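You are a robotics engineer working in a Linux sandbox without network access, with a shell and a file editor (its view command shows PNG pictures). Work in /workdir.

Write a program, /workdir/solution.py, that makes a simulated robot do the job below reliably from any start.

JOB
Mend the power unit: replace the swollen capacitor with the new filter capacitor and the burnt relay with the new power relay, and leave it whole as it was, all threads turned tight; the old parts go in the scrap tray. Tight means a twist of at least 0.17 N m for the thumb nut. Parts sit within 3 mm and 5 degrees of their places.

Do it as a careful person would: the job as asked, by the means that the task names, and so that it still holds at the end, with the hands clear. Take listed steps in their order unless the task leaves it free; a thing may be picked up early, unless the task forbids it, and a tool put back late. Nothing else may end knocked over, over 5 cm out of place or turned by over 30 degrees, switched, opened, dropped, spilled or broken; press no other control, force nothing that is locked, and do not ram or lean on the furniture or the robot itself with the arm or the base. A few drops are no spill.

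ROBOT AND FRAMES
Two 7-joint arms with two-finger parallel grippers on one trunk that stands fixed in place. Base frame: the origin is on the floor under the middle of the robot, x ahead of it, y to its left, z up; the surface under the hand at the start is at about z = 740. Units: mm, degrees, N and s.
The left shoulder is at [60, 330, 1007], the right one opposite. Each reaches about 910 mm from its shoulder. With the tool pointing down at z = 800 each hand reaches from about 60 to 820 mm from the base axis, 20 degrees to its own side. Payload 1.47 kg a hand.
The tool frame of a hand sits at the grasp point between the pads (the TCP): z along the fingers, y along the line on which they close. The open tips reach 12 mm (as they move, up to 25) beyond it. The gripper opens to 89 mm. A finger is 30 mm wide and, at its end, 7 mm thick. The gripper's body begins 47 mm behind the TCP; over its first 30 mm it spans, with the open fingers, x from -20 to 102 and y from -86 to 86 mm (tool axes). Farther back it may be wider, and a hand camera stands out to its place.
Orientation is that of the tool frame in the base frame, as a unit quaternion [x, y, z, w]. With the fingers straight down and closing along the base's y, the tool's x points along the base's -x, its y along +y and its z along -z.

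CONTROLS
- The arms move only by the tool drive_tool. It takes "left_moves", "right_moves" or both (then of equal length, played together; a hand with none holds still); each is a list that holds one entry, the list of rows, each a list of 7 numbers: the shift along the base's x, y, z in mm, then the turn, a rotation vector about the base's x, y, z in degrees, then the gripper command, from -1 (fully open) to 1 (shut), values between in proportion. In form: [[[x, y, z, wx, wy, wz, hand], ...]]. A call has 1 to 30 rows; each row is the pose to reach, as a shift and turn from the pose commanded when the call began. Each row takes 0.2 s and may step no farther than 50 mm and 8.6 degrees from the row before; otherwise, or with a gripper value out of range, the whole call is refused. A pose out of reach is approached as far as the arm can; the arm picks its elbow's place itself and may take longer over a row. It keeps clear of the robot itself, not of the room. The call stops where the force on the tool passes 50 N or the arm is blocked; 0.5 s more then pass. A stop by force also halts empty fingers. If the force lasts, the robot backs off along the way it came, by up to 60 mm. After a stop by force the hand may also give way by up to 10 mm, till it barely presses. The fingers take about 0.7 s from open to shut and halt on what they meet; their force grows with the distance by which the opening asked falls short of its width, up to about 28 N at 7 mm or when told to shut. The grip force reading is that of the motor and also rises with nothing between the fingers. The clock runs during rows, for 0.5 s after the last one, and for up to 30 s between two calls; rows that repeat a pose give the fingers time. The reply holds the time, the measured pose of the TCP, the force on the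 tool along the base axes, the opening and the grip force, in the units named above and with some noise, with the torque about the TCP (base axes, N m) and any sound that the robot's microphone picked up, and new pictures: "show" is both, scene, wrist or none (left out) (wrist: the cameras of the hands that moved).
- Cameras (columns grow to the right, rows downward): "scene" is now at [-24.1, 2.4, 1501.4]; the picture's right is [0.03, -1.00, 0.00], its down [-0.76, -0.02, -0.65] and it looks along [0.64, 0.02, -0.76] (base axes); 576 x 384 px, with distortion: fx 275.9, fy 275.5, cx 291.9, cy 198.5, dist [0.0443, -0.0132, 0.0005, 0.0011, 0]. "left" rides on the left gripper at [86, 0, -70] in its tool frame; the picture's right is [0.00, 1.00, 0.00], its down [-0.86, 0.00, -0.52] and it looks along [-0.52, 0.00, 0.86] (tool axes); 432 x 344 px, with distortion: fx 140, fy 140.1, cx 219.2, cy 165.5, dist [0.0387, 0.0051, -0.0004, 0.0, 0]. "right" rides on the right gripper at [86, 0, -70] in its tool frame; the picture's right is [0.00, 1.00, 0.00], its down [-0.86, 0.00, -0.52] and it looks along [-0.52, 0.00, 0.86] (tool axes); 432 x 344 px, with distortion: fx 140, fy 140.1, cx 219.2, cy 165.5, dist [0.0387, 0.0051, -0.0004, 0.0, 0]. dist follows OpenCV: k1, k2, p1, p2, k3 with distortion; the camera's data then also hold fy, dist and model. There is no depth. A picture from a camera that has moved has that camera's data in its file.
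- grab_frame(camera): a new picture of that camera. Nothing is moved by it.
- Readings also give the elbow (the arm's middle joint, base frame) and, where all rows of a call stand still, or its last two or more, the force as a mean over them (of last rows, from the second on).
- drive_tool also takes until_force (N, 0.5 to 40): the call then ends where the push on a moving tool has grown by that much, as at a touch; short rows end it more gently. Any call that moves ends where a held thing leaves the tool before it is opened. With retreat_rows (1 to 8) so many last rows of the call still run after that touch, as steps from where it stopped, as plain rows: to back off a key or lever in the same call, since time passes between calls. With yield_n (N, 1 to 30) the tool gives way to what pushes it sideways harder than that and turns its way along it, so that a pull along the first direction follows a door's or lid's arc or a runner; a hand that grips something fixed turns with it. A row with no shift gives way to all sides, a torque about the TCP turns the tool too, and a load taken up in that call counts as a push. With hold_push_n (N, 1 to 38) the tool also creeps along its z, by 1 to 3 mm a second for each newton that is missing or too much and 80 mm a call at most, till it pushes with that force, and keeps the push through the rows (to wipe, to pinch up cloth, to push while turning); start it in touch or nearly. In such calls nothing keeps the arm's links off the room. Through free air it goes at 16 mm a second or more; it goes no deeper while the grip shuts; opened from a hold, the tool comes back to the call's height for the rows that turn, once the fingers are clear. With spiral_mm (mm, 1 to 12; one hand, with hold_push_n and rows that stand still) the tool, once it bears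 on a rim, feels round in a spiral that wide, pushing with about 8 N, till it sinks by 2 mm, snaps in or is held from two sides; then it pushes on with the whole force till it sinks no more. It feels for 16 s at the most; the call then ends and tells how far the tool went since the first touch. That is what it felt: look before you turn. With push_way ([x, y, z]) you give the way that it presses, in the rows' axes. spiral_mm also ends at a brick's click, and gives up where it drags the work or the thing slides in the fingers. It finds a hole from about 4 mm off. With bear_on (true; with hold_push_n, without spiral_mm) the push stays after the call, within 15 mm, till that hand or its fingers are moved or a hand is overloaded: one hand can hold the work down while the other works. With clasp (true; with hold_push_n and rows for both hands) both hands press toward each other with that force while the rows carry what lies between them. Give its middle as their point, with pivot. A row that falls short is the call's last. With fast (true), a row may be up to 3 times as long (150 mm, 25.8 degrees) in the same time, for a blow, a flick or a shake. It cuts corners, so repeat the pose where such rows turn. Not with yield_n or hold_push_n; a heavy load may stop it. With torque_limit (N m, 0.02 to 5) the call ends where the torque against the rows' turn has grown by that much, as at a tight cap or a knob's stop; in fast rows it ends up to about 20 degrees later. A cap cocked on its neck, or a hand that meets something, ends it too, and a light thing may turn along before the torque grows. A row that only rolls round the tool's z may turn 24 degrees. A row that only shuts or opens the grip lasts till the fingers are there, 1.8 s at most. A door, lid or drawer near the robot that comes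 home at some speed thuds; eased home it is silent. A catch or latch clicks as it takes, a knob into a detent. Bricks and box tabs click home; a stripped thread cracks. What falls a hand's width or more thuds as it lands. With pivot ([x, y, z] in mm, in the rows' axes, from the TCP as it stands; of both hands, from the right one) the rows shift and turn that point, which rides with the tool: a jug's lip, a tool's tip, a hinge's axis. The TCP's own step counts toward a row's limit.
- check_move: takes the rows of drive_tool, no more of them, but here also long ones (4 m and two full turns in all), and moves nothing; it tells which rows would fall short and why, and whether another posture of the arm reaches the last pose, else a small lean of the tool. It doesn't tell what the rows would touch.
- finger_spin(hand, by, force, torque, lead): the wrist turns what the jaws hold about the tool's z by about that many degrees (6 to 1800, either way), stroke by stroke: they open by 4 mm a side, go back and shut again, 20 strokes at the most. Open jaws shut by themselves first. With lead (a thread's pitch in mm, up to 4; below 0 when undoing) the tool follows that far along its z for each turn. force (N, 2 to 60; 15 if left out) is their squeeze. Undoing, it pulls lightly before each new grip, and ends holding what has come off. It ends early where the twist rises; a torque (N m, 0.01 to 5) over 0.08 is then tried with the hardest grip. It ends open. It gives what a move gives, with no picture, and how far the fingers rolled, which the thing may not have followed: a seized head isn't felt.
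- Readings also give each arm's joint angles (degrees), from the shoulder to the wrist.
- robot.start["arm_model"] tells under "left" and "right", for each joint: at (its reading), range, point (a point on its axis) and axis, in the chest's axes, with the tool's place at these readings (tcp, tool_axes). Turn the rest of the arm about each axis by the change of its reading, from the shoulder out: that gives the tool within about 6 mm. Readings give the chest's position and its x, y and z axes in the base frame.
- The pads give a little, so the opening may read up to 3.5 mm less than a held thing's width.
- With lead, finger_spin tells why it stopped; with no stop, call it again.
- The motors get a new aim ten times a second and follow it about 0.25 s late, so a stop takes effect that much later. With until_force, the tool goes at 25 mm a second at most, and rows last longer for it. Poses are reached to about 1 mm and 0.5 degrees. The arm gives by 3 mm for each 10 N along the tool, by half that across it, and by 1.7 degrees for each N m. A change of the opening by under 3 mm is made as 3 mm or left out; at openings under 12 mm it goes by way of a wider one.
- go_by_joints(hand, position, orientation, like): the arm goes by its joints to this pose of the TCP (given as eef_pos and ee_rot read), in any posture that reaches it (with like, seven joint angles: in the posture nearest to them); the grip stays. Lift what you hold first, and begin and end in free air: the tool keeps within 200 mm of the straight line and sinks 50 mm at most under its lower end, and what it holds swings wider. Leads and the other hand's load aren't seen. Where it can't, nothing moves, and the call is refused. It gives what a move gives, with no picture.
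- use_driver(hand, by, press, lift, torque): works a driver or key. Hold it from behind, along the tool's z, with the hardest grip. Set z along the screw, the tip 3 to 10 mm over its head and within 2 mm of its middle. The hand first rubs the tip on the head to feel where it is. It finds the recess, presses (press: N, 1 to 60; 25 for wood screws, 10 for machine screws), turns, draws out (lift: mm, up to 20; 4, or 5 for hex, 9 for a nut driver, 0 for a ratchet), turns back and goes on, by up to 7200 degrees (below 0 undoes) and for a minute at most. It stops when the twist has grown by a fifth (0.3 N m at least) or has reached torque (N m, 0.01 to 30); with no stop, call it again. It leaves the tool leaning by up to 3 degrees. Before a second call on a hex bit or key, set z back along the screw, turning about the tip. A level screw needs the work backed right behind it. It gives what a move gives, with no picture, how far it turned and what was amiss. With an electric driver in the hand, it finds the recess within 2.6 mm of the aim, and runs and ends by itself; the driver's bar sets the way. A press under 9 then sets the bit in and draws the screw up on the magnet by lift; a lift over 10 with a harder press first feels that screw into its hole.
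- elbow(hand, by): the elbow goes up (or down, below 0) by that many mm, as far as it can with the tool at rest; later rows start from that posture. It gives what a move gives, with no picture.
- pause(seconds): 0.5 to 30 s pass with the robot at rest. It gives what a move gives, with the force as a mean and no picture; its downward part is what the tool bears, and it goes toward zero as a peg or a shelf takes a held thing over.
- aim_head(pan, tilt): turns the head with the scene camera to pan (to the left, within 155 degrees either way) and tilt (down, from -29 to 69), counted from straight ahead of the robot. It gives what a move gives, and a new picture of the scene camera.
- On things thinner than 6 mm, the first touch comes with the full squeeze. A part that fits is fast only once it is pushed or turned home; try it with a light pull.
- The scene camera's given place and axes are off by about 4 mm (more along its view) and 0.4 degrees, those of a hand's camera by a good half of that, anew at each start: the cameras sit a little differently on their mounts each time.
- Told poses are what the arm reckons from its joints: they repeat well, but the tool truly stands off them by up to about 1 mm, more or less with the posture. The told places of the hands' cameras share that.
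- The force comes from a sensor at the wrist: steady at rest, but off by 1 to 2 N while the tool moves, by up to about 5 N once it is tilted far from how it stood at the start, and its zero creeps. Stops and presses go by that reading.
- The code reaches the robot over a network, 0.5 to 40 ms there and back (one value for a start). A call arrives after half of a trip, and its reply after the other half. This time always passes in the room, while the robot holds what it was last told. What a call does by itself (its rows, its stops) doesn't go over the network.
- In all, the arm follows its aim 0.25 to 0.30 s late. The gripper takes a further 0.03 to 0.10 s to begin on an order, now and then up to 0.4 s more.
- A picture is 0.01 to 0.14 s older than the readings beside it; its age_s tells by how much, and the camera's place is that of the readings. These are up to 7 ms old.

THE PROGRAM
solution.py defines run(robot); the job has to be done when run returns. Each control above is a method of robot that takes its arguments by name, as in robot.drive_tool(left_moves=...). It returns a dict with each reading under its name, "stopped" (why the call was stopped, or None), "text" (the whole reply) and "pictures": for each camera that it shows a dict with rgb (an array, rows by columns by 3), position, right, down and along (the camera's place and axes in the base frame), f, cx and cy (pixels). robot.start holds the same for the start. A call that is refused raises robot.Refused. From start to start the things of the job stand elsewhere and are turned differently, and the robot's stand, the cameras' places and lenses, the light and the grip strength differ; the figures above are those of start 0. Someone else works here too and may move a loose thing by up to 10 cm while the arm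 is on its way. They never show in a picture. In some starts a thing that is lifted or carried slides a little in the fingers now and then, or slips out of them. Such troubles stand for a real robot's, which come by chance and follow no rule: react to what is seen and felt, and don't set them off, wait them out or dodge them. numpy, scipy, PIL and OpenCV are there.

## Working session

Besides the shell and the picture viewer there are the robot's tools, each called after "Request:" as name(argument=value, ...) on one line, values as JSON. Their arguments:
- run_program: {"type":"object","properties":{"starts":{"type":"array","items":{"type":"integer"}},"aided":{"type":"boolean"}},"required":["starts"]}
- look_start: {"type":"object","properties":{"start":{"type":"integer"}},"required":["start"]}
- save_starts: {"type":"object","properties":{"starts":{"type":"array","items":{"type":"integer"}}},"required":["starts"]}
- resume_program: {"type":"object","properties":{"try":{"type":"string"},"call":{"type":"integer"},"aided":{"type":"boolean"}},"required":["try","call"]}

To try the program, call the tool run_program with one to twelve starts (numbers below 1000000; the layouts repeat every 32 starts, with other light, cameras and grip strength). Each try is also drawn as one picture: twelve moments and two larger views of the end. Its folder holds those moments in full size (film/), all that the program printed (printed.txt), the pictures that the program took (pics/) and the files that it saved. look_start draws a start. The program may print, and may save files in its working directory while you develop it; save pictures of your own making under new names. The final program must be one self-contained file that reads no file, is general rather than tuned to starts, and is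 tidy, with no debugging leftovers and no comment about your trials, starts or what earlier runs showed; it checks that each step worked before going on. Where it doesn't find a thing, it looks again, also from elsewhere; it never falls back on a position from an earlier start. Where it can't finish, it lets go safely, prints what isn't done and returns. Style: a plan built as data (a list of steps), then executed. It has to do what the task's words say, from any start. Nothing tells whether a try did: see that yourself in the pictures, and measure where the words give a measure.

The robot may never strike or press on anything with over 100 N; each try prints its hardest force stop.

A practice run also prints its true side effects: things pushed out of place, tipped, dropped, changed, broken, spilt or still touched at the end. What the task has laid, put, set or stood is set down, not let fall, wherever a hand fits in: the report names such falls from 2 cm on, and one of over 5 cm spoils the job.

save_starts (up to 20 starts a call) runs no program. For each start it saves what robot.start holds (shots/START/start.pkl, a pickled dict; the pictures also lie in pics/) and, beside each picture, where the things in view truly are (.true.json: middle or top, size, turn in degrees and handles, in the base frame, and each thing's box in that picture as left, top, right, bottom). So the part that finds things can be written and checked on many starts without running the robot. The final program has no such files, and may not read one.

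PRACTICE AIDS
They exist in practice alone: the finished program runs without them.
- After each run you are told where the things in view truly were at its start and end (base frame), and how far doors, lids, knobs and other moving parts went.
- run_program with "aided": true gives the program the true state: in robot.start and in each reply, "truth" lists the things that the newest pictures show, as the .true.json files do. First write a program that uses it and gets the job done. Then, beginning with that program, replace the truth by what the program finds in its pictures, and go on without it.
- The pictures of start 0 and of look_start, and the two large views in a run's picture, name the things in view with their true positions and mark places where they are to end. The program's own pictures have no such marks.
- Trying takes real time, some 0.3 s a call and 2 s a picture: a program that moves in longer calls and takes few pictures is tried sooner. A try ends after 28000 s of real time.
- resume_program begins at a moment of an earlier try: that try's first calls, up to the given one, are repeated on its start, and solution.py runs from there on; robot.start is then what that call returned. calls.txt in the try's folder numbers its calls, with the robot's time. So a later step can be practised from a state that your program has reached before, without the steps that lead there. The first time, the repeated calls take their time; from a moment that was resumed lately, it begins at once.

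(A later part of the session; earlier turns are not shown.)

```bash
cd /workdir; cat dev/src/25_view.py dev/src/27_things.py
```

```text
# ---------------------------------------------------------------- pictures

NOMINAL_MOUNT = shift(86, 0, -70) @ turn(y=-31.12) @ turn(z=90)

# Hue (middle, half width), and the ranges of saturation and of brightness against the picture's highlights.
COLOURS = {
    "table": ((195, 30), (0.04, 0.24), (0.6, 9)),
    "slate": ((215, 14), (0.20, 0.60), (0.12, 0.85)),
    "blue": ((228, 12), (0.33, 9), (0.10, 9)),
    "orange": ((23, 13), (0.38, 9), (0.22, 9)),
    "red": ((0, 10), (0.45, 9), (0.22, 9)),
    "yellow": ((51, 11), (0.30, 9), (0.40, 9)),
    "brass": ((42, 12), (0.30, 9), (0.22, 9)),
    "brown": ((33, 22), (0.13, 0.68), (-9, 0.8)),
    "grey": ((0, 999), (-9, 0.2), (0.2, 0.78)),
    "silver": ((0, 999), (-9, 0.28), (0.25, 9)),
    "white": ((0, 999), (-9, 0.055), (0.85, 9)),
    "black": ((0, 999), (-9, 9), (-9, 0.28)),
}
# How much a match proves, for colours that the surroundings have as well.
PROOF = {"silver": 0.05, "black": 0.6}


def ramp(value, width):
    return np.clip(0.5 + value / width, 0, 1)


class View:
    """A hand camera's picture and the camera's pose (x right, y down, z along the view)."""

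    def __init__(self, picture, tool, width, mount):
        rgb = np.asarray(picture["rgb"], np.float32)
        body = rgb[-34:, 170:270].mean((0, 1))
        rgb = rgb * (body.mean() / body)
        self.rgb = rgb / np.percentile(rgb[:260].max(-1), 88)
        self.lens = np.array([[picture["f"], 0, picture["cx"] - 0.5],
                              [0, picture.get("fy", picture["f"]), picture["cy"] - 0.5], [0, 0, 1]])
        self.dist = np.array(picture.get("dist", np.zeros(5)), float)
        self.tool, self.width, self.pose = tool, width, tool @ mount
        self.eye = self.pose[:3, 3]
        self.hsv = cv2.cvtColor(cv2.GaussianBlur(self.rgb, (0, 0), 0.7), cv2.COLOR_RGB2HSV)
        self.clear = np.zeros(rgb.shape[:2], np.float32)
        self.clear[2:-2, 2:-2] = 1
        self.maps = {}

    def pixels(self, points):
        """Where points of the base frame show in the picture."""
        local = (np.asarray(points, float) - self.eye) @ self.pose[:3, :3]
        x, y = np.moveaxis(np.clip(local[..., :2] / np.maximum(local[..., 2:], 1e-3), -3, 3), -1, 0)
        k1, k2, p1, p2, k3 = self.dist
        r2 = x * x + y * y
        scale = 1 + np.minimum(r2, 4) * (k1 + np.minimum(r2, 4) * (k2 + k3 * np.minimum(r2, 4)))
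        bent = np.stack([x * scale + 2 * p1 * x * y + p2 * (r2 + 2 * x * x),
                         y * scale + p1 * (r2 + 2 * y * y) + 2 * p2 * x * y], -1)
        return bent * self.lens.diagonal()[:2] + self.lens[:2, 2]

    def on_level(self, pixels, z):
        """The points at height z that show at these pixels."""
        pixels = np.asarray(pixels, float)
        straight = cv2.undistortPoints(pixels.reshape(-1, 1, 2), self.lens, self.dist).reshape(pixels.shape)
        rays = np.concatenate([straight, np.ones_like(straight[..., :1])], -1) @ self.pose[:3, :3].T
        return self.eye + rays * (z - self.eye[2]) / np.minimum(rays[..., 2:], -1e-3)

    def without(self, hulls):
        """A copy in which whatever lies in line with each of these sets of corners counts as hidden."""
        view = copy.copy(self)
        view.clear, view.maps = self.clear.copy(), {}
        for points in hulls:
            hull = cv2.convexHull(np.round(self.pixels(points)).astype(np.int32))
            cv2.fillConvexPoly(view.clear, hull, 0)
            cv2.polylines(view.clear, [hull], True, 0, 2)
        return view

    def without_hand(self):
        tip, half = tip_reach(self.width), self.width / 2
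        pad = [(0, 0), (7.5, 0), (12, 14), (0, 46), (15, 46)]
        link = [(2, 34), (20, 34), (2, 66), (86 - half, tip + 62)]
        hulls = [[(x, side * (half + out), tip - back) for out, back in outline for x in (-FINGER_HALF, FINGER_HALF)]
                 for outline in (pad, link) for side in (-1, 1)]
        hulls.append([(x, y, -57) for x in (0, 53) for y in (-60, 60)])
        return self.without([carry(self.tool, hull) for hull in hulls])

    def colour(self, name):
        """For each pixel up to 1 where it has that colour, less than 0 where it hasn't, and 0 where it is hidden."""
        if name.startswith("not "):
            return 0.4 * self.clear - self.colour(name[4:])
        if name not in self.maps:
            (hue, hues), (pale, rich), (dim, bright) = COLOURS[name]
            h, s, v = np.moveaxis(self.hsv, -1, 0)
            match = (ramp(hues - np.abs(wrap(h - hue)), 6) * ramp(s - pale, 0.04 + 0.15 * max(pale, 0))
                     * ramp(rich - s, 0.08) * ramp(v - dim, 0.1) * ramp(bright - v, 0.12))
            self.maps[name] = (((0.6 + PROOF.get(name, 1)) * match - 0.6) * self.clear).astype(np.float32)
        return self.maps[name]

    @staticmethod
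    def read(image, pixels, method=cv2.INTER_LINEAR):
        """The image's values at pixels given as a table of rows and columns."""
        return cv2.remap(image, pixels.astype(np.float32), None, method, borderMode=cv2.BORDER_CONSTANT)

    def shows(self, name, points):
        """The colour's agreement at points of the base frame, given as a table of rows and columns."""
        return self.read(self.colour(name), self.pixels(points))


# ---------------------------------------------------------------- fitting shapes to pictures

def nudged(pose, pivot, axes, nudges):
    """The pose after each row of nudges: a shift along the axes and a turn about them at the pivot."""
    nudges, pivot, axes = np.atleast_2d(nudges), carry(pose, pivot), axes[:3, :3]
    turns = Rot.from_rotvec(nudges[:, 3:] @ axes.T, degrees=True).as_matrix()
    poses = np.tile(np.eye(4), (len(nudges), 1, 1))
    poses[:, :3, :3] = turns @ pose[:3, :3]
    poses[:, :3, 3] = pivot + nudges[:, :3] @ axes.T + turns @ (pose[:3, 3] - pivot)
    return poses


def likeness(shape, poses, views):
    """How well the shape's colours agree with the pictures at each pose, from -1 to 1."""
    poses = np.reshape(poses, (-1, 4, 4))
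    turns = poses[:, :3, :3].transpose(0, 2, 1)
    points, normals = shape.spots[:, 0] @ turns + poses[:, None, :3, 3], shape.spots[:, 1] @ turns
    score, total = np.zeros(len(poses)), np.zeros(len(poses))
    for view in views:
        toward = view.eye - points
        areas = np.maximum(np.sum(normals * toward, -1), 0) / np.sum(toward * toward, -1) ** 1.5
        pixels = view.pixels(points)
        for name in np.unique(shape.colours):
            chosen = shape.colours == name
            score += np.sum(areas[:, chosen] * view.read(view.colour(name), pixels[:, chosen]), 1)
        total += np.sum(areas * (0.4 + 0.6 * view.read(view.clear, pixels)), 1)
    return score / max(total.max(), 1e-9)


def seek(shape, pose, views, spread, axes=LEVEL, rounds=9, count=140):
    """Search round a pose for the one where the colours agree best. Gives it and its likeness."""
    random, spread = np.random.default_rng(1), np.array(spread, float)
    middle, reach = np.zeros(6), spread
    for _ in range(rounds):
        nudges = np.vstack([middle, middle + reach * random.normal(size=(count, 6))])
        far = np.sum((nudges / np.maximum(spread, 1e-9)) ** 2, 1)
        scores = likeness(shape, nudged(pose, shape.middle, axes, nudges), views) - 0.002 * far
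        best = nudges[np.argsort(-scores)[:count // 12]]
        middle, reach = best[:count // 30].mean(0), 0.3 * reach + 0.8 * best.std(0)
    found = nudged(pose, shape.middle, axes, middle)[0]
    return found, likeness(shape, found, views)[0]


def edge_offsets(shape, pose, view, reach):
    """The shape's points on edges in sight, their normals in the picture, and where the picture has an edge."""
    eye = carry(inv(pose), view.eye)
    points, ways, first, second = np.moveaxis(shape.edges, 1, 0)
    facing = np.array([np.sum(normal * unit_vector(eye - points), 1) for normal in (first, second)])
    crease = (np.sum(first * second, 1) < 0.7) & (facing.min(0) > 0.2)
    shown = (((facing[0] > 0) ^ (facing[1] > 0)) | crease) & ~hidden(points, eye, shape.solids)
    pixels = view.pixels(carry(pose, points))
    shown &= view.read(view.clear, pixels[None])[0] > 0.9
    points, pixels = points[shown], pixels[shown]
    if not shown.any():
        return points, pixels, np.zeros(0), np.zeros(0)
    along = unit_vector(view.pixels(carry(pose, points + 0.5 * ways[shown])) - pixels)
    across = along[:, ::-1] * (1, -1)
    steps = np.arange(-reach - 1, reach + 1.01, 0.5)
    scan = pixels[:, None] + steps[:, None] * across[:, None]
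    profile = sum(view.read(view.rgb, scan + side * along[:, None], cv2.INTER_CUBIC) for side in (-1, 0, 1)) / 3
    profile = cv2.GaussianBlur(profile, (5, 1), 1.0, borderType=cv2.BORDER_REPLICATE)
    slope = np.linalg.norm(profile[:, 2:] - profile[:, :-2], axis=-1)
    before, here, after = slope[:, :-2], slope[:, 1:-1], slope[:, 2:]
    peaks = here * (here >= before) * (here > after)
    rows, best = np.arange(len(points)), np.argmax(peaks * np.exp(-(steps[2:-2] / reach) ** 2), 1)
    bend = np.minimum(before + after - 2 * here, -1e-6)[rows, best]
    offsets = steps[2:-2][best] + np.clip(0.25 * (before - after)[rows, best] / bend, -0.25, 0.25)
    return points, across, offsets, peaks[rows, best] ** 2 / (peaks[rows, best] ** 2 + 0.05 ** 2)


def snap(shape, pose, views, spread, axes=LEVEL, reaches=(3, 3, 2, 2, 1.5, 1.5, 1.5)):
    """Move a nearly right pose till the shape's edges lie on the pictures'. Gives it and the share that do."""
    nudge, share = np.zeros(6), 0.0
    prior = 1 / np.maximum(spread, 1e-3) ** 2
    for reach in reaches:
        poses = nudged(pose, shape.middle, axes, nudge + np.vstack([np.zeros(6), 0.01 * np.eye(6)]))
        rows = []
        for view in views:
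            points, across, offsets, trust = edge_offsets(shape, poses[0], view, reach)
            pixels = view.pixels([carry(each, points) for each in poses])
            rows.append(np.c_[np.sum((pixels[1:] - pixels[0]) * across, -1).T / 0.01, offsets, trust])
        rows = np.vstack(rows)
        slopes, offsets, trust, step = rows[:, :6], rows[:, 6], rows[:, 7], np.zeros(6)
        for scale in (0.6 * reach, 0.35 * reach, 0.3 * reach):
            weights = trust / (1 + ((offsets - slopes @ step) / scale) ** 2) ** 2
            step = np.linalg.solve(slopes.T * weights @ slopes + np.diag(prior),
                                   slopes.T @ (weights * offsets) - prior * nudge)
        nudge += step
        share = np.sum(trust * (np.abs(offsets - slopes @ step) < 0.75)) / max(len(trust), 20)
    return nudged(pose, shape.middle, axes, nudge)[0], share


def find_mount(picture, width):
    """How a hand's camera truly sits, from where its own fingers show in a picture."""
    view, pads = View(picture, np.eye(4), width, NOMINAL_MOUNT), pad_shape(width)
    rough, _ = seek(pads, np.eye(4), [view], (2, 2, 1, 0, 0, 0), NOMINAL_MOUNT)
    fine, share = snap(pads, rough, [view], (3, 3, 4, 0, 0, 0), NOMINAL_MOUNT, (4, 3, 3, 2, 2, 1.5, 1.5))
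    return inv(fine) @ NOMINAL_MOUNT, share


def grid(x, y, z, step):
    """A table of level points that covers these ranges."""
    return np.stack(np.broadcast_arrays(np.arange(*x, step)[:, None], np.arange(*y, step), z), -1)


def find_table(views):
    """The ranges of x and y that the table's top covers, or None."""
    points = grid((150, 1100), (-700, 900), TABLE, 5)
    top = np.max([view.shows("table", points) for view in views], 0) > 0.3
    _, labels, sizes, _ = cv2.connectedComponentsWithStats(cv2.morphologyEx(
        top.astype(np.uint8), cv2.MORPH_OPEN, np.ones((5, 5))))
    if len(sizes) < 2 or sizes[1:, cv2.CC_STAT_AREA].max() < 3000:
        return None
    x, y, _ = points[labels == 1 + sizes[1:, cv2.CC_STAT_AREA].argmax()].T
    return tuple(np.percentile(x, [0.3, 99.7])), tuple(np.percentile(y, [0.3, 99.7]))


def search(thing, views, x, y, level=TABLE):
    """Look for a thing that rests within these ranges. Gives the few poses where its colours agree best."""
    shape, step, tried, found = thing.shape, thing.size / 5, [], []
    for rest in thing.rests:
        anchor = carry(rest, shape.spots[shape.colours == thing.colour, 0].mean(0))
        cells = grid(x, y, level + anchor[2], step)
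        cells = cells[np.max([view.shows(thing.colour, cells) for view in views], 0) > 0.05]
        turned = np.array([turn(z=yaw) @ shift(*-anchor) @ rest for yaw in thing.yaws])
        tried += [shift(*cell) @ turned for cell in cells[::1 + len(cells) // 300]]
    if not tried:
        return found
    tried = np.concatenate(tried)
    scores = likeness(shape, tried, views)
    while len(found) < 6 and scores.max() > 0:
        pose = tried[scores.argmax()]
        found.append(seek(shape, pose, views, (0.6 * step, 0.6 * step, 0, 0, 0, 9), rounds=6, count=90)[0])
        alike = np.einsum("nab,ab->n", tried[:, :3, :3], pose[:3, :3]) > 2.4
        scores[alike & (np.linalg.norm((tried - pose)[:, :3, 3], axis=1) < thing.size)] = -1
    return found


# ---------------------------------------------------------------- the things of the job

def pad_shape(width):
    """The outlines of the finger pads in the tool frame; they tell how the camera sits on its mount."""
    pads = NOTHING
    for side in (-1, 1):
        outline = (line((15, 1.5 * side, -1.4), (15, 5 * side, -1.4), (1, 0, 0), step=0.6)
                   + line((15, 7.5 * side, -3), (15, 7.5 * side, -11), (1, 0, 0), step=1.6)
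                   + line((15, 8.5 * side, -18), (15, 8.5 * side, -32), (1, 0, 0), step=2)
                   + line((11, 0.75 * side, 0), (-10, 0.75 * side, 0), (0, -side, 0), step=2)
                   + line((-14.3, 0, -4), (-14.3, 0, -34), (0, -side, 0), step=2)
                   + face(rectangle((-15, 15), (-40, 0)), 0, "black", side).placed(turn(x=90))
                   + face(rectangle((0, 40), sorted((0, 8 * side))), 15, "black").placed(turn(y=90)))
        pads += outline.placed(shift(0, side * width / 2, tip_reach(width)))
    return pads


# The unit's frame lies on the table under its middle, with y toward the transformer.
STUD = shift(0, -48, 0)
BASE_TOP, SOCKET_TOP, STUD_TOP = 27.0, 37.0, 90.0
UNIT = (prism(rectangle((-65, 65), (-94.7, 94.7)), (5, BASE_TOP), step=5)
        + face(rectangle((-37, 66), (-16, 10)), BASE_TOP, "slate", step=8)
        + face(rectangle((-66, -38), (-16, 7)), BASE_TOP, "slate", step=8)
        + face(rectangle((40, 66), (10, 94)), BASE_TOP, "slate", step=8)
        + face(rectangle((-66, 66), (-94, -79)), BASE_TOP, "slate", step=8)
        + face(rectangle((-66, 66), (84, 94)), BASE_TOP, "slate", step=8)
        + patch(rectangle((-58.5, -40.5), (10, 81)), BASE_TOP, None, 3)
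        + face(rectangle((-57, -42), (12, 79)), BASE_TOP, "yellow", 4, 6)
        + patch(rectangle((-10, 10), (21, 75)), 82, None, 4)
        + face(rectangle((-30, -17), (31, 65)), 74, "brass", step=5)
        + patch(square(14.2), SOCKET_TOP, None, 2).placed(STUD @ shift(x=-31))
        + patch(rectangle((-12.5, 12.5), (-15.5, 15.5)), SOCKET_TOP, None, 2).placed(STUD @ shift(x=31))
        + solid((-67, 67), (-95, 95), (0, BASE_TOP)) + solid((-15, 15), (17, 80), (BASE_TOP, 82))
        + solid((-33, 33), (28, 68), (BASE_TOP + 8, 74)) + solid((-3, 3), (-3, 3), (BASE_TOP, STUD_TOP)).placed(STUD))

# A part's frame lies under the middle of its body, with z from the pins to the head and the key mark toward -y.
CAPACITOR = prism(circle(15), (0, 34), "blue", None, "blue") + patch(circle(13, 20), 34, "silver")
STRIPE = (line((-3.5, -14.6, 3), (-3.5, -14.6, 31), (-0.23, -0.97, 0), step=1.5)
          + line((3.5, -14.6, 3), (3.5, -14.6, 31), (0.23, -0.97, 0), step=1.5))
RELAY = (prism(square(13), (2.5, 28), "orange", "orange", rims=(1,))
         + prism(square(13), (0, 2.5), "black", None, "black", rims=(0,))
         + sum((line((13, -12, 2.5), (13, 12, 2.5), (1, 0, 0)).placed(turn(z=angle)) for angle in (0, 90, 180, 270)),
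               NOTHING))
OLD_CAPACITOR = prism(circle(15), (0, 34), "brown", "brown", "brown")
OLD_RELAY = prism(square(13), (0, 28), "brown", "brown", "black")
NUT = prism(circle(11, 28), (4, 13), "brass", "brass", "brass", step=2) + patch(circle(3.2, 10), 13, None, 2)
VENTS = [side * x for side in (-1, 1) for x in (20, 27, 34, 41, 48)]
GUARD = sum((patch(rectangle((x - 1.5, x + 1.5), (-17.5, 17.5)), 56, None, 6) for x in VENTS),
            prism(rectangle((-58, 58), (-28, 28)), (0, 56), "grey", "grey", step=4, rims=(1,)))
TRAY_FLOOR = 4.0
TRAY = sum((solid((-65, 65), sorted((46 * side, 50 * side)), (0, 22))
            + solid(sorted((61 * side, 65 * side)), (-50, 50), (0, 22)) for side in (-1, 1)),
           prism(rectangle((-63, 63), (-48, 48)), (0, 22), "red", "red", step=7, rims=(1,))
           + solid((-65, 65), (-50, 50), (0, TRAY_FLOOR)))
POSTER_LEAN = turn(y=-60)
POSTER = ((patch(rectangle((0, 297), (-210, 210)), 0, None, 12)
           + face(rectangle((0, 60), (-210, 210)), 0, "not table", step=14)
           + solid((0, 297), (-210, 210), (-40, 0))).placed(POSTER_LEAN)
          + face(rectangle((-36, 0), (-250, 250)), 0, "table", step=14)
          + face(rectangle((0, 45), (210, 270)), 0, "table", step=10)
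          + face(rectangle((0, 45), (-270, -210)), 0, "table", step=10))
PINS = 10.0
OFFER_HOLD = 10.5
LEAN = 25.0


class Thing:
    """A thing on the table: how it looks, the room that it takes, and where it was last seen."""

    def __init__(self, name, shape, colour, size, bounds=None, rests=(LEVEL,), yaws=range(0, 360, 15)):
        self.name, self.shape, self.colour, self.size = name, shape, colour, size
        self.bounds, self.rests, self.yaws = bounds or shape.solids, rests, yaws
        self.seen, self.holder, self.fitted = None, None, False

    @property
    def pose(self):
        return self.seen

    @property
    def middle(self):
        return carry(self.pose, self.bounds[0].pose[:3, 3])

    def boxes(self, frame=LEVEL):
        return [] if self.pose is None else [Box(frame @ self.pose @ pose, half) for pose, half in self.bounds]


class Piece(Thing):
    """A thing that belongs on the unit, at its home. It is either fitted there, held, or lies loose."""

    def __init__(self, name, shape, colour, extent, unit, home, fitted, pins=0.0, is_round=False):
        x, y, z = extent
        rests = [shift(z=pins), shift(z=y / 2) @ turn(y=-90) @ turn(z=90), shift(z=z) @ turn(y=180)]
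        super().__init__(name, shape, colour, y, [box(LEVEL, (-x / 2, x / 2), (-y / 2, y / 2), (0, z))],
                         rests if pins else rests[:1])
        self.unit, self.home, self.fitted = unit, STUD @ home, fitted
        self.width, self.length, self.pins, self.is_round = y, z, pins, is_round
        self.grip = None

    @property
    def pose(self):
        if self.holder:
            return self.holder.pose @ self.grip
        return self.place if self.fitted else self.seen

    @property
    def place(self):
        return None if self.unit.pose is None else self.unit.pose @ self.home

    @property
    def lies(self):
        return abs(self.pose[2, 2]) < 0.7

    def side_toward(self, direction):
        """The normal, in its own frame, of the part of its side that faces most in this direction."""
        angle = heading(direction)
        return turn(z=angle if self.is_round else 90 * round(angle / 90))[:3, 0]

    def head_grasp(self, depth):
        """The tool pose, in its own frame, at which the fingertips reach this far down from its head.

        The hand that takes a plug-in part leans toward the robot, as it can't reach the sockets otherwise.
        """
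        head = shift(z=self.length - depth)
        if self.pins:
            head = head @ shift(x=-6) @ turn(y=-LEAN) @ shift(x=FINGER_HALF) @ turn(z=180)
        return head @ FINGERS_DOWN @ shift(z=-tip_reach(self.width))

    def resting(self, x, y, level, yaw):
        """The pose in which it would rest at this spot, the same way up as now, turned by yaw about the vertical."""
        up = self.side_toward(self.pose[2, :3]) if self.lies else np.sign(self.pose[2, 2]) * UP
        pose = turn(z=yaw) @ aligning(self.pose[:3, :3] @ up, UP) @ self.pose
        high = self.width / 2 if self.lies else self.length / 2 + self.pins * (up[2] > 0)
        return shift(*(x, y, level + high) - carry(pose, self.bounds[0].pose[:3, 3])) @ pose

    def grasps(self, offering=False):
        """Tool poses that take it from above, each with how awkward it is.

        When offering, they take a lying part by its pin end, with the pins toward the camera.
        """
        pose = self.pose @ self.bounds[0].pose
        if self.lies:
            top, pins = self.side_toward(pose[2, :3]), -UP
            pose[:3, :3] = pose[:3, :3] @ np.array([pins, np.cross(top, pins), top]).T
            high, yaws = self.width, (0,) if offering else (0, 180)
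        else:
            pose = pose if pose[2, 2] > 0 else pose @ turn(y=180)
            high, yaws = self.length, range(0, 360, 30 if self.is_round else 90 if self.pins else 180)
        depth = min(22.5, high - (7.5 if self.pins else 2)) - high / 2
        along = self.length / 2 - OFFER_HOLD + FINGER_HALF if offering else 0
        rolls = (0, 12, -12, 24, -24, 36, -36) if self.lies and self.is_round else (0, 8, -8, 16, -16)
        for yaw in yaws:
            for pitch in (0, 12, 22) if offering else (0, 15, -15, 30, -30, 45, -45):
                for roll in rolls:
                    dip = FINGER_HALF * np.sin(np.radians(abs(pitch))) + np.sin(np.radians(abs(roll))) * self.width / 4
                    tool = (pose @ turn(z=yaw) @ shift(x=along) @ turn(x=roll) @ turn(y=pitch) @ turn(x=180)
                            @ shift(z=max(depth - dip, 1) - tip_reach(self.width)))
                    yield abs(pitch) + abs(roll) * (1 if self.is_round else 3), tool


def read_stripe(view, pose):
    """The turn about a capacitor's axis that brings its frame's -y to the pale stripe, or None."""
    angles = np.arange(-180.0, 180.0, 2.0)
    outward = np.c_[np.sin(np.radians(angles)), -np.cos(np.radians(angles)), 0 * angles]
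    points = carry(pose, 15 * outward[:, None] + np.arange(12.0, 31.0)[:, None] * UP)
    facing = np.sum(outward @ pose[:3, :3].T * unit_vector(view.eye - points[:, 0]), 1)
    pixels = view.pixels(points)
    red, _, blue = np.moveaxis(view.read(view.rgb, pixels), -1, 0)
    pale = np.percentile(np.clip(red / np.maximum(blue, 0.05), 0, 1), 30, axis=1)
    shown = (view.read(view.clear, pixels).mean(1) > 0.7) & (facing > 0.25)

    def round_about(values, steps):
        return np.array([np.roll(values, step) for step in steps])

    flanks = np.maximum(round_about(pale, (9, 10, 11)).mean(0), round_about(pale, (-9, -10, -11)).mean(0))
    contrast = (round_about(pale, range(-5, 6)).mean(0) - flanks) * round_about(shown, range(-11, 12)).all(0)
    return angles[contrast.argmax()] if contrast.max() > 0.2 else None


def read_label(view, pose):
    """The turn about a relay's axis that brings its frame's -y to the dark bar on its head, or None."""
    if unit_vector(view.eye - pose[:3, 3]) @ pose[:3, 2] < 0.5:
        return None
    darkness = []
    for angle in (0, 90, 180, 270):
        points = carry(pose @ turn(z=angle), grid((-8, 8.1), (-13.5, -6.9), 28, 0.25))
        across = np.median(view.read(view.rgb[..., 0], view.pixels(points), cv2.INTER_CUBIC), 0)
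        darkness.append(max(min(across[:at].max(), across[at:at + 10].max()) / across[at] - 1 for at in range(6, 17)))
    second, first = np.sort(darkness)[-2:]
    return 90.0 * np.argmax(darkness) if first > second + 0.04 else None
```

```bash
cd /workdir; cat dev/src/30_arm.py dev/src/40_rig.py
```

```text
# ---------------------------------------------------------------- moving an arm

class Arm:
    """One arm: its latest readings, and moves that keep it clear of the room."""

    LINK_MARGIN = 18.0

    def __init__(self, rig, side):
        self.rig, self.side = rig, side
        self.chain = Chain(rig.reply, side)
        self.aim = self.pose
        self.command = -1.0
        self.held = None
        self.mounts = []

    def _reading(self, name):
        return self.rig.reply[f"{self.side}_{name}"]

    @property
    def pose(self):
        pose = shift(*self._reading("eef_pos"))
        pose[:3, :3] = Rot.from_quat(self._reading("ee_rot")).as_matrix()
        return pose

    @property
    def joints(self):
        return np.array(self._reading("joint angles"))

    @property
    def width(self):
        return self._reading("width")

    @property
    def force(self):
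        return np.array(self.rig.reply.get(f"{self.side}_mean force", self._reading("force")))

    @property
    def twist(self):
        return float(np.array(self._reading("ft_torque")) @ self.pose[:3, 2])

    @property
    def other(self):
        return self.rig.left if self.side == "right" else self.rig.right

    @property
    def parked(self):
        return apart(self.aim, self.rig.home(self)) < 1

    def view_of(self, picture):
        """The view of a picture just taken. Pictures with the open, empty hand also tell how the camera sits."""
        if self.width > OPEN - 3 and len(self.mounts) < 6:
            self.mounts.append(find_mount(picture, self.width))
        mounts, shares = map(np.array, zip(*self.mounts))
        return View(picture, self.pose, self.width, np.average(mounts, 0, (shares + 0.01) ** 8)).without_hand()

    def look(self):
        self.rest(1)
        return self.view_of(self.rig.robot.grab_frame(camera=self.side)["pictures"][self.side])

    def move(self, *goals, step=30.0, hold=0, **options):
        """Go straight from pose to pose. Tells why the move was stopped, or None."""
        poses = [pose for a, b in zip((self.aim,) + goals, goals) for pose in poses_between(a, b, step, 7.5)]
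        while poses:
            now, poses = poses[:24], poses[24:]
            rows = [[*(pose - self.aim)[:3, 3], *rotvec(pose @ inv(self.aim)), self.command] for pose in now]
            rows += rows[-1:] * (0 if poses else hold)
            stopped = self.rig.call("drive_tool", **{self.side + "_moves": [np.array(rows).tolist()]}, **options)
            if stopped and "row's line" in stopped:
                way = (now[-1] - self.aim)[:3, 3]
                share = np.clip((self.pose - self.aim)[:3, 3] @ way / max(way @ way, 1e-9), 0, 1)
                self.aim = shift(*way * share) @ self.aim
            elif stopped or any("out of reach" in key for key in self.rig.reply):
                self.aim = self.pose
                stopped = stopped or "out of reach"
            else:
                self.aim = now[-1]
            if stopped:
                return stopped
        return None

    def go(self, goal, step=30.0, hold=0):
        """A straight move through free air."""
        stopped = self.move(goal, step=step, hold=hold)
        if stopped:
            raise Slipped(f"the {self.side} hand was stopped: {stopped}")
        self.rig.check_holds()

    def feel(self, goal, force=4.0, step=5.0):
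        """Go toward a pose till something is touched. Tells how many mm of the way were left."""
        stopped = self.move(goal, step=step, until_force=force)
        if stopped and "force on the tool changed" not in stopped:
            raise Slipped(f"the {self.side} hand was stopped: {stopped}")
        return float(np.linalg.norm((goal - self.pose)[:3, 3])) if stopped else 0.0

    def rest(self, rows=3):
        """Stand still for a moment, which gives the force as a mean."""
        self.move(self.aim, hold=rows - 1)

    def open(self, width=OPEN):
        self.command = float(np.clip(1 - 2 * width / OPEN, -1, 1))
        self.move(self.aim)
        if abs(self.width - width) > 2.5:
            self.rest()
        if self.held:
            self.held.seen, self.held.holder, self.held = self.held.pose, None, None

    def shut(self):
        self.command = 1.0
        self.move(self.aim)
        self.rest(2)
        return self.width

    def hold(self, piece, pose=None):
        """Note that the piece, at this pose, is now in this hand, where the fingers have centred it."""
        middle = piece.bounds[0].pose
        grip = inv(self.pose) @ (piece.pose if pose is None else pose) @ middle
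        across = grip[1, :3] * (1, 1, 0)
        grip = aligning(grip[:3, :3] @ piece.side_toward(across), (0, 1, 0)) @ grip
        grip[1, 3] = 0
        piece.grip, piece.holder, piece.fitted, self.held = grip @ inv(middle), self, False, piece

    def grips(self, piece):
        return -4.5 < self.width - piece.width < 4

    def spin(self, **options):
        stopped = self.rig.call("finger_spin", hand=self.side, **options)
        self.aim = self.pose
        self.command = 1.0 if self._reading("gripper_force") > 8 else 1 - 2 * self.width / OPEN
        return stopped or ""

    def balls(self, width=None):
        """Balls in the tool frame that cover the hand and what it holds."""
        balls = hand_balls(self.width if width is None else width)
        if not self.held:
            return balls
        (pose, half), pins = self.held.bounds[0], self.held.pins
        points = np.vstack([corners(Box(pose, half - 5)), corners(Box(pose, (half - 5) * (0.3, 1, 1))),
                            [(0, 0, 5 - pins)]])
        return np.vstack([balls, np.c_[carry(self.held.grip, points), np.full(len(points), 6)]])

    def hand_gap(self, poses, boxes, width=None):
        """How far the hand stays from the boxes at these tool poses."""
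        balls = self.balls(width)
        return (distance_to(boxes, np.array([carry(pose, balls[:, :3]) for pose in poses])) - balls[:, 3]).min()

    def clearance(self, postures, boxes, width=None, shun_other=False):
        """How far each posture stays from the boxes; the links count as padded by their margin."""
        hand = self.balls(width)
        middles, radii = self.chain.balls(postures.reshape(-1, 7), hand)
        radii = radii + self.LINK_MARGIN * (np.arange(len(radii)) < len(radii) - len(hand))
        gaps = distance_to(boxes, middles) - radii
        if shun_other:
            others, sizes = self.other.chain.balls(self.other.joints, self.other.balls())
            others, sizes = others[0, sizes > 5.8], sizes[sizes > 5.8]
            between = np.linalg.norm(middles[:, :, None] - others, axis=-1) - sizes
            gaps = np.minimum(gaps, between.min(-1) - radii - 8)
        return gaps.min(-1).reshape(postures.shape[:-1])

    def _merits(self, firsts, poses, width):
        """How well each posture for the first pose suits straight moves through the others."""
        way = [pose for a, b in zip(poses, poses[1:]) for pose in poses_between(a, b, 25, 10)]
        paths = self.chain.follow(firsts, [poses[0]] + way)
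        gap = self.clearance(paths, self.rig.room(), width, self.other.parked).min(1)
        play = self.chain.play(paths).min(1)
        merit = (np.minimum(gap, 30) + np.minimum(play, 25) + 0.6 * np.minimum(np.abs(paths[..., 5]).min(1), 25)
                 + 0.6 * np.minimum(paths[..., 3].min(1), 45) - 0.25 * np.abs(firsts[:, 2])
                 - 0.08 * np.abs(firsts[:, 4]) - 0.02 * np.abs(firsts - self.joints).sum(1))
        return np.where((gap > 0) & (play > 7) & (paths[..., 3].min(1) > 18), merit, -np.inf)

    def postures_for(self, poses, width=None):
        """Postures for the first pose from which the others can be reached in straight moves, best first."""
        firsts = self.chain.postures(poses[0], self.joints)
        merits = self._merits(firsts, poses, width) if len(firsts) else np.zeros(0)
        order = np.argsort(-merits)[:np.isfinite(merits).sum()]
        return firsts[order], merits[order]

    def reaches(self, *poses, width=None):
        return len(self.postures_for(poses, width)[0]) > 0

    def _free(self, paths, boxes):
        """Which paths of postures keep away from the boxes and the other arm, as far as their ends allow."""
        gaps = self.clearance(paths, boxes, shun_other=True)
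        along = np.linspace(0, 1, paths.shape[1])
        needed = np.minimum(12, np.minimum(gaps[:, :1] - 1 + 15 * along, gaps[:, -1:] - 1 + 15 * (1 - along)))
        return (gaps >= needed).all(1) & (gaps[:, -1] > -8)

    def _route(self, goal, boxes):
        """Postures that lead to the goal posture without coming near anything, or None."""
        start, steps = self.joints, np.linspace(0, 1, 14)[:, None]
        for spread in (0, 8, 16, 28, 40):
            vias = (start + goal) / 2 + spread * self.rig.random.normal(size=(60 if spread else 1, 7))
            vias = vias[self.chain.play(vias) > 3]
            if not len(vias):
                continue
            free = self._free(np.concatenate([start + steps * (vias - start)[:, None],
                                              vias[:, None] + steps * (goal - vias)[:, None]], 1), boxes)
            if free.any():
                detours = np.linalg.norm(vias - (start + goal) / 2, axis=1)
                return [vias[free][detours[free].argmin()], goal] if spread else [goal]
        return None

    def travel(self, pose, then=(), width=None):
        """Go to a pose in free air, in a posture that also suits the straight moves to follow."""
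        boxes, poses = self.rig.room() + self.rig.obstacles(), [pose, *then]
        goals, merits = self.postures_for(poses, width)
        straight = self.chain.follow(self.joints, [self.aim] + poses_between(self.aim, pose, 15, 6))
        if (self.chain.play(straight).min() > 6 and self._free(straight, boxes)[0]
                and self._merits(straight[:, -1], poses, width)[0] > max(merits, default=-1e3) - 14):
            return self.go(pose, 40)
        route = next(filter(None, (self._route(goal, boxes) for goal in goals[:8])), None)
        if not route:
            raise Slipped(f"the {self.side} arm has no free way to {np.round(pose[:3, 3])}")
        for target in route:
            start = self.joints
            legs = int(np.ceil(np.max(np.abs(target - start) / [25, 20, 30, 25, 60, 40, 120]) + 1e-6))
            for leg in range(1, legs + 1):
                posture = start + (target - start) * leg / legs
                last = leg == legs and target is route[-1]
                self._by_joints(pose if last else self.chain.forward(posture)[0][0], posture)

    def _by_joints(self, pose, posture):
        try:
            stopped = self.rig.call("go_by_joints", hand=self.side, position=pose[:3, 3].tolist(),
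                                    orientation=Rot.from_matrix(pose[:3, :3]).as_quat().tolist(),
                                    like=posture.tolist())
        except self.rig.robot.Refused as refusal:
            raise Slipped(f"the {self.side} arm's move was refused: {refusal}") from None
        self.aim = self.pose if stopped else pose
        if stopped:
            raise Slipped(f"the {self.side} hand was stopped: {stopped}")
        self.rig.check_holds()


# ---------------------------------------------------------------- knowing where things are

ON_THE_LEVEL = (3, 3, 0.6, 0.3, 0.3, 5)
ASKEW = (4, 4, 5, 10, 10, 6)
HELD_FAST = (1, 0.3, 1, 0.4, 1.2, 0.5)
SLID = (5, 0.3, 5, 0.4, 8, 0.5)
FOUND = 0.75


class Rig:
    """The robot, and what it knows of the things on the table."""

    def __init__(self, robot):
        self.robot, self.reply = robot, robot.start
        self.left, self.right = Arm(self, "left"), Arm(self, "right")
        self.random = np.random.default_rng(0)
        self.table, self.overview, self.taken, self.scrap = None, [], [], np.zeros((0, 3))
        self.unit = unit = Thing("power unit", UNIT, "yellow", 40)
        self.tray = Thing("scrap tray", TRAY, "red", 100, yaws=range(0, 180, 15))
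        self.poster = Thing("poster", POSTER, "not table", 100, yaws=range(-40, 41, 10))
        capacitor = dict(extent=(30, 30, 34), unit=unit, home=shift(31, 0, 39), pins=PINS, is_round=True)
        relay = dict(extent=(26, 26, 28), unit=unit, home=shift(-31, 0, 39), pins=PINS)
        self.pieces = {piece.name: piece for piece in (
            Piece("thumb nut", NUT, "brass", (22, 22, 13), unit, shift(z=83), True, is_round=True),
            Piece("guard", GUARD, "grey", (116, 56, 56), unit, shift(z=BASE_TOP), True),
            Piece("swollen capacitor", OLD_CAPACITOR, "brown", fitted=True, **capacitor),
            Piece("burnt relay", OLD_RELAY, "brown", fitted=True, **relay),
            Piece("filter capacitor", CAPACITOR, "blue", fitted=False, **capacitor),
            Piece("power relay", RELAY, "orange", fitted=False, **relay))}
        self.things = [unit, self.tray, self.poster, *self.pieces.values()]

    def call(self, name, **arguments):
        self.reply = getattr(self.robot, name)(**arguments)
        return self.reply["stopped"]

    def check_holds(self):
        for arm in (self.left, self.right):
            piece = arm.held
            if piece and not arm.grips(piece):
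                piece.seen, piece.holder, arm.held = None, None, None
                raise Slipped(f"the {piece.name} slipped out of the {arm.side} hand")

    def room(self):
        """Boxes for the wall on the table's left, the bench on its right and the poster at its back."""
        (front, _), (right, left) = self.table
        poster = self.poster.boxes() or [box(LEVEL, (front + 380, front + 700), (right, left), (0, 1010))]
        return poster + [box(LEVEL, (-1000, 1500), (left + 40, left + 500), (0, 2200)),
                         box(LEVEL, (front - 220, 1500), (right - 1000, right - 50), (0, 855))]

    def obstacles(self, but=None, floor=25.0):
        """Boxes for the table, with so much clutter on it, and for all that stands there."""
        return [box(LEVEL, *self.table, (TABLE - 40, TABLE + floor))] + [
            each for thing in self.things if thing is not but and not thing.holder for each in thing.boxes()]

    def _settle(self, thing, pose, views, spread, axes=LEVEL, shape=None):
        """Fit a thing to the views from a rough pose. Gives the pose and a score of up to 2."""
        frame = inv(thing.pose if thing is self.unit and thing.pose is not None else pose)
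        others = [each for other in self.things if other is not thing for each in other.boxes(frame)]
        shape = (shape or thing.shape) + Shape([], [], [], others)
        fine, share = snap(shape, seek(shape, pose, views, spread, axes, rounds=6)[0], views, spread, axes)
        return fine, share + likeness(shape, fine, views)[0]

    def _masked(self, views, things):
        hulls = [corners(each) for thing in things for each in thing.boxes()]
        return [view.without([hull for hull in hulls if (carry(inv(view.pose), hull)[:, 2] > 15).all()])
                for view in views]

    def spot(self, thing, views, near=None):
        """Look for a thing in these views, all over the table or near a point. Tells whether it is there."""
        x, y = self.table
        if near is not None:
            x, y = (np.clip((at - 135, at + 135), *ends) for at, ends in zip(near, self.table))
        if thing is self.poster:
            x = self.unit.middle[0] + 80, x[1]
        others = [other for other in self.things if other is not thing]
        views = self._masked(views, [other for other in others if other.holder])
        rivals = [other for other in others if not other.fitted or thing is not self.unit]
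        tries = search(thing, self._masked(views, rivals), x, y)
        fits = [self._settle(thing, pose, views, ON_THE_LEVEL) for pose in tries]
        if thing.pose is not None:
            pose, score = self._settle(thing, thing.pose, views, ON_THE_LEVEL)
            fits.append((pose, score + 0.05))
        pose, score = max(fits, key=lambda fit: fit[1], default=(None, 0.0))
        if pose is not None and isinstance(thing, Piece) and near is not None:
            askew, other_score = self._settle(thing, pose, views, ASKEW)
            if other_score > score + 0.1:
                pose, score = askew, other_score
        thing.seen = pose if score > FOUND else None
        return score > FOUND

    def regrip(self, arm, view):
        """Measure how the piece sits in the hand, where it may have slid."""
        piece = arm.held
        piece.grip = inv(arm.pose) @ self.held_pose(piece, view)

    def held_pose(self, piece, view, firm=HELD_FAST):
        axes = piece.holder.pose
        fast, score = self._settle(piece, piece.pose, [view], firm, axes)
        slid, other_score = self._settle(piece, piece.pose, [view], np.maximum(SLID, firm), axes)
        return slid if other_score > score + 0.1 else fast

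    def home(self, arm):
        """The pose in which a hand is out of the way and overlooks the table."""
        (front, _), sides = self.table
        return over(front, np.mean(sides) + (200 if arm is self.left else -330), TABLE + 320)

    def park(self, arm):
        if not arm.held and arm.width < OPEN - 3:
            arm.open()
        if not arm.parked:
            arm.travel(self.home(arm))

    def overviews(self):
        """Views of the whole table: first from where the hands park, then from elsewhere."""
        for arm in (self.right, self.left):
            self.park(arm)
        self.overview = [self.left.look(), self.right.look()]
        yield self.overview
        for forward, outward, yaw in ((150, -120, 0), (200, 0, 50), (280, -100, -50), (-60, -100, 0)):
            for arm, side in ((self.left, 1), (self.right, -1)):
                pose = shift(forward, side * outward, -20) @ self.home(arm) @ turn(z=side * yaw)
                if arm.hand_gap([pose], self.room()) > 15 and arm.reaches(pose):
                    arm.travel(pose)
                    yield [arm.look()]
                    self.park(arm)

    def find(self, thing):
        """Make sure that the thing's place is known, at least roughly."""
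        if thing.pose is None and not any(self.spot(thing, views) for views in self.overviews()):
            raise Failed(f"the {thing.name} is nowhere to be seen")

    def watch(self, arm, thing):
        """Measure a thing's pose from where the hand is. Gives the view, and how far the thing was off."""
        before, view = thing.middle, arm.look()
        if not self.spot(thing, [view], before):
            raise Slipped(f"the {thing.name} isn't where it was")
        return view, float(np.linalg.norm(thing.middle - before))

    def inspect(self, arm, thing, distance=125.0):
        """Go and look at a thing from close by. Gives the view, or None if the hand can't get there."""
        self.find(thing)
        boxes, poses = self.room() + self.obstacles(), []
        for lean in (0, LEAN):
            above = shift(*thing.middle) @ turn(y=-lean) @ shift(z=distance)
            poses += sorted((above @ over(0, 0, 0, yaw) @ shift(x=back) for back in (0, 50) for yaw in range(0, 360, 45)),
                            key=lambda pose: np.linalg.norm(rotvec(pose @ inv(arm.aim))) + 2 * apart(pose, above))
        for pose in poses:
            if arm.hand_gap([pose], boxes) > 12 and arm.reaches(pose):
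                self.park(arm.other)
                arm.travel(pose)
                return self.watch(arm, thing)[0]
        return None

    def free_poses(self, piece, wish, yaws):
        """Poses in which the piece would rest on bare table with room round it, the most wished for first."""
        (front, back), (right, left) = self.table
        points, found = grid((front + 10, back), (right + 10, left - 10), TABLE, 5), []
        bare = np.max([view.shows("table", points) for view in self.overview], 0) > 0.1
        bare &= distance_to(self.obstacles(piece, floor=-30) + self.room() + self.taken, points + 8 * UP) > 8
        middle, half = piece.bounds[0]
        for rank, yaw in enumerate(yaws):
            pose, footprint = piece.resting(0, 0, TABLE, yaw), np.zeros((45, 45), np.uint8)
            outline = corners(Box(pose @ middle, np.maximum(half + 14, 40)))[:, 1::-1] / 5 + 22
            cv2.fillConvexPoly(footprint, cv2.convexHull(outline.round().astype(np.int32)), 1)
            roomy = cv2.erode(bare.astype(np.uint8), footprint, borderType=cv2.BORDER_CONSTANT, borderValue=0)
            spare = 5 * cv2.distanceTransform(roomy, cv2.DIST_L2, 3)[::3, ::3]
            found += [(np.linalg.norm(spot - wish) + 15 * rank - 6 * min(extra, 30), shift(*spot) @ pose)
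                      for spot, extra in zip(points[::3, ::3, :2][spare > 0], spare[spare > 0])]
        return [pose for _, pose in sorted(found, key=lambda each: each[0])]
```

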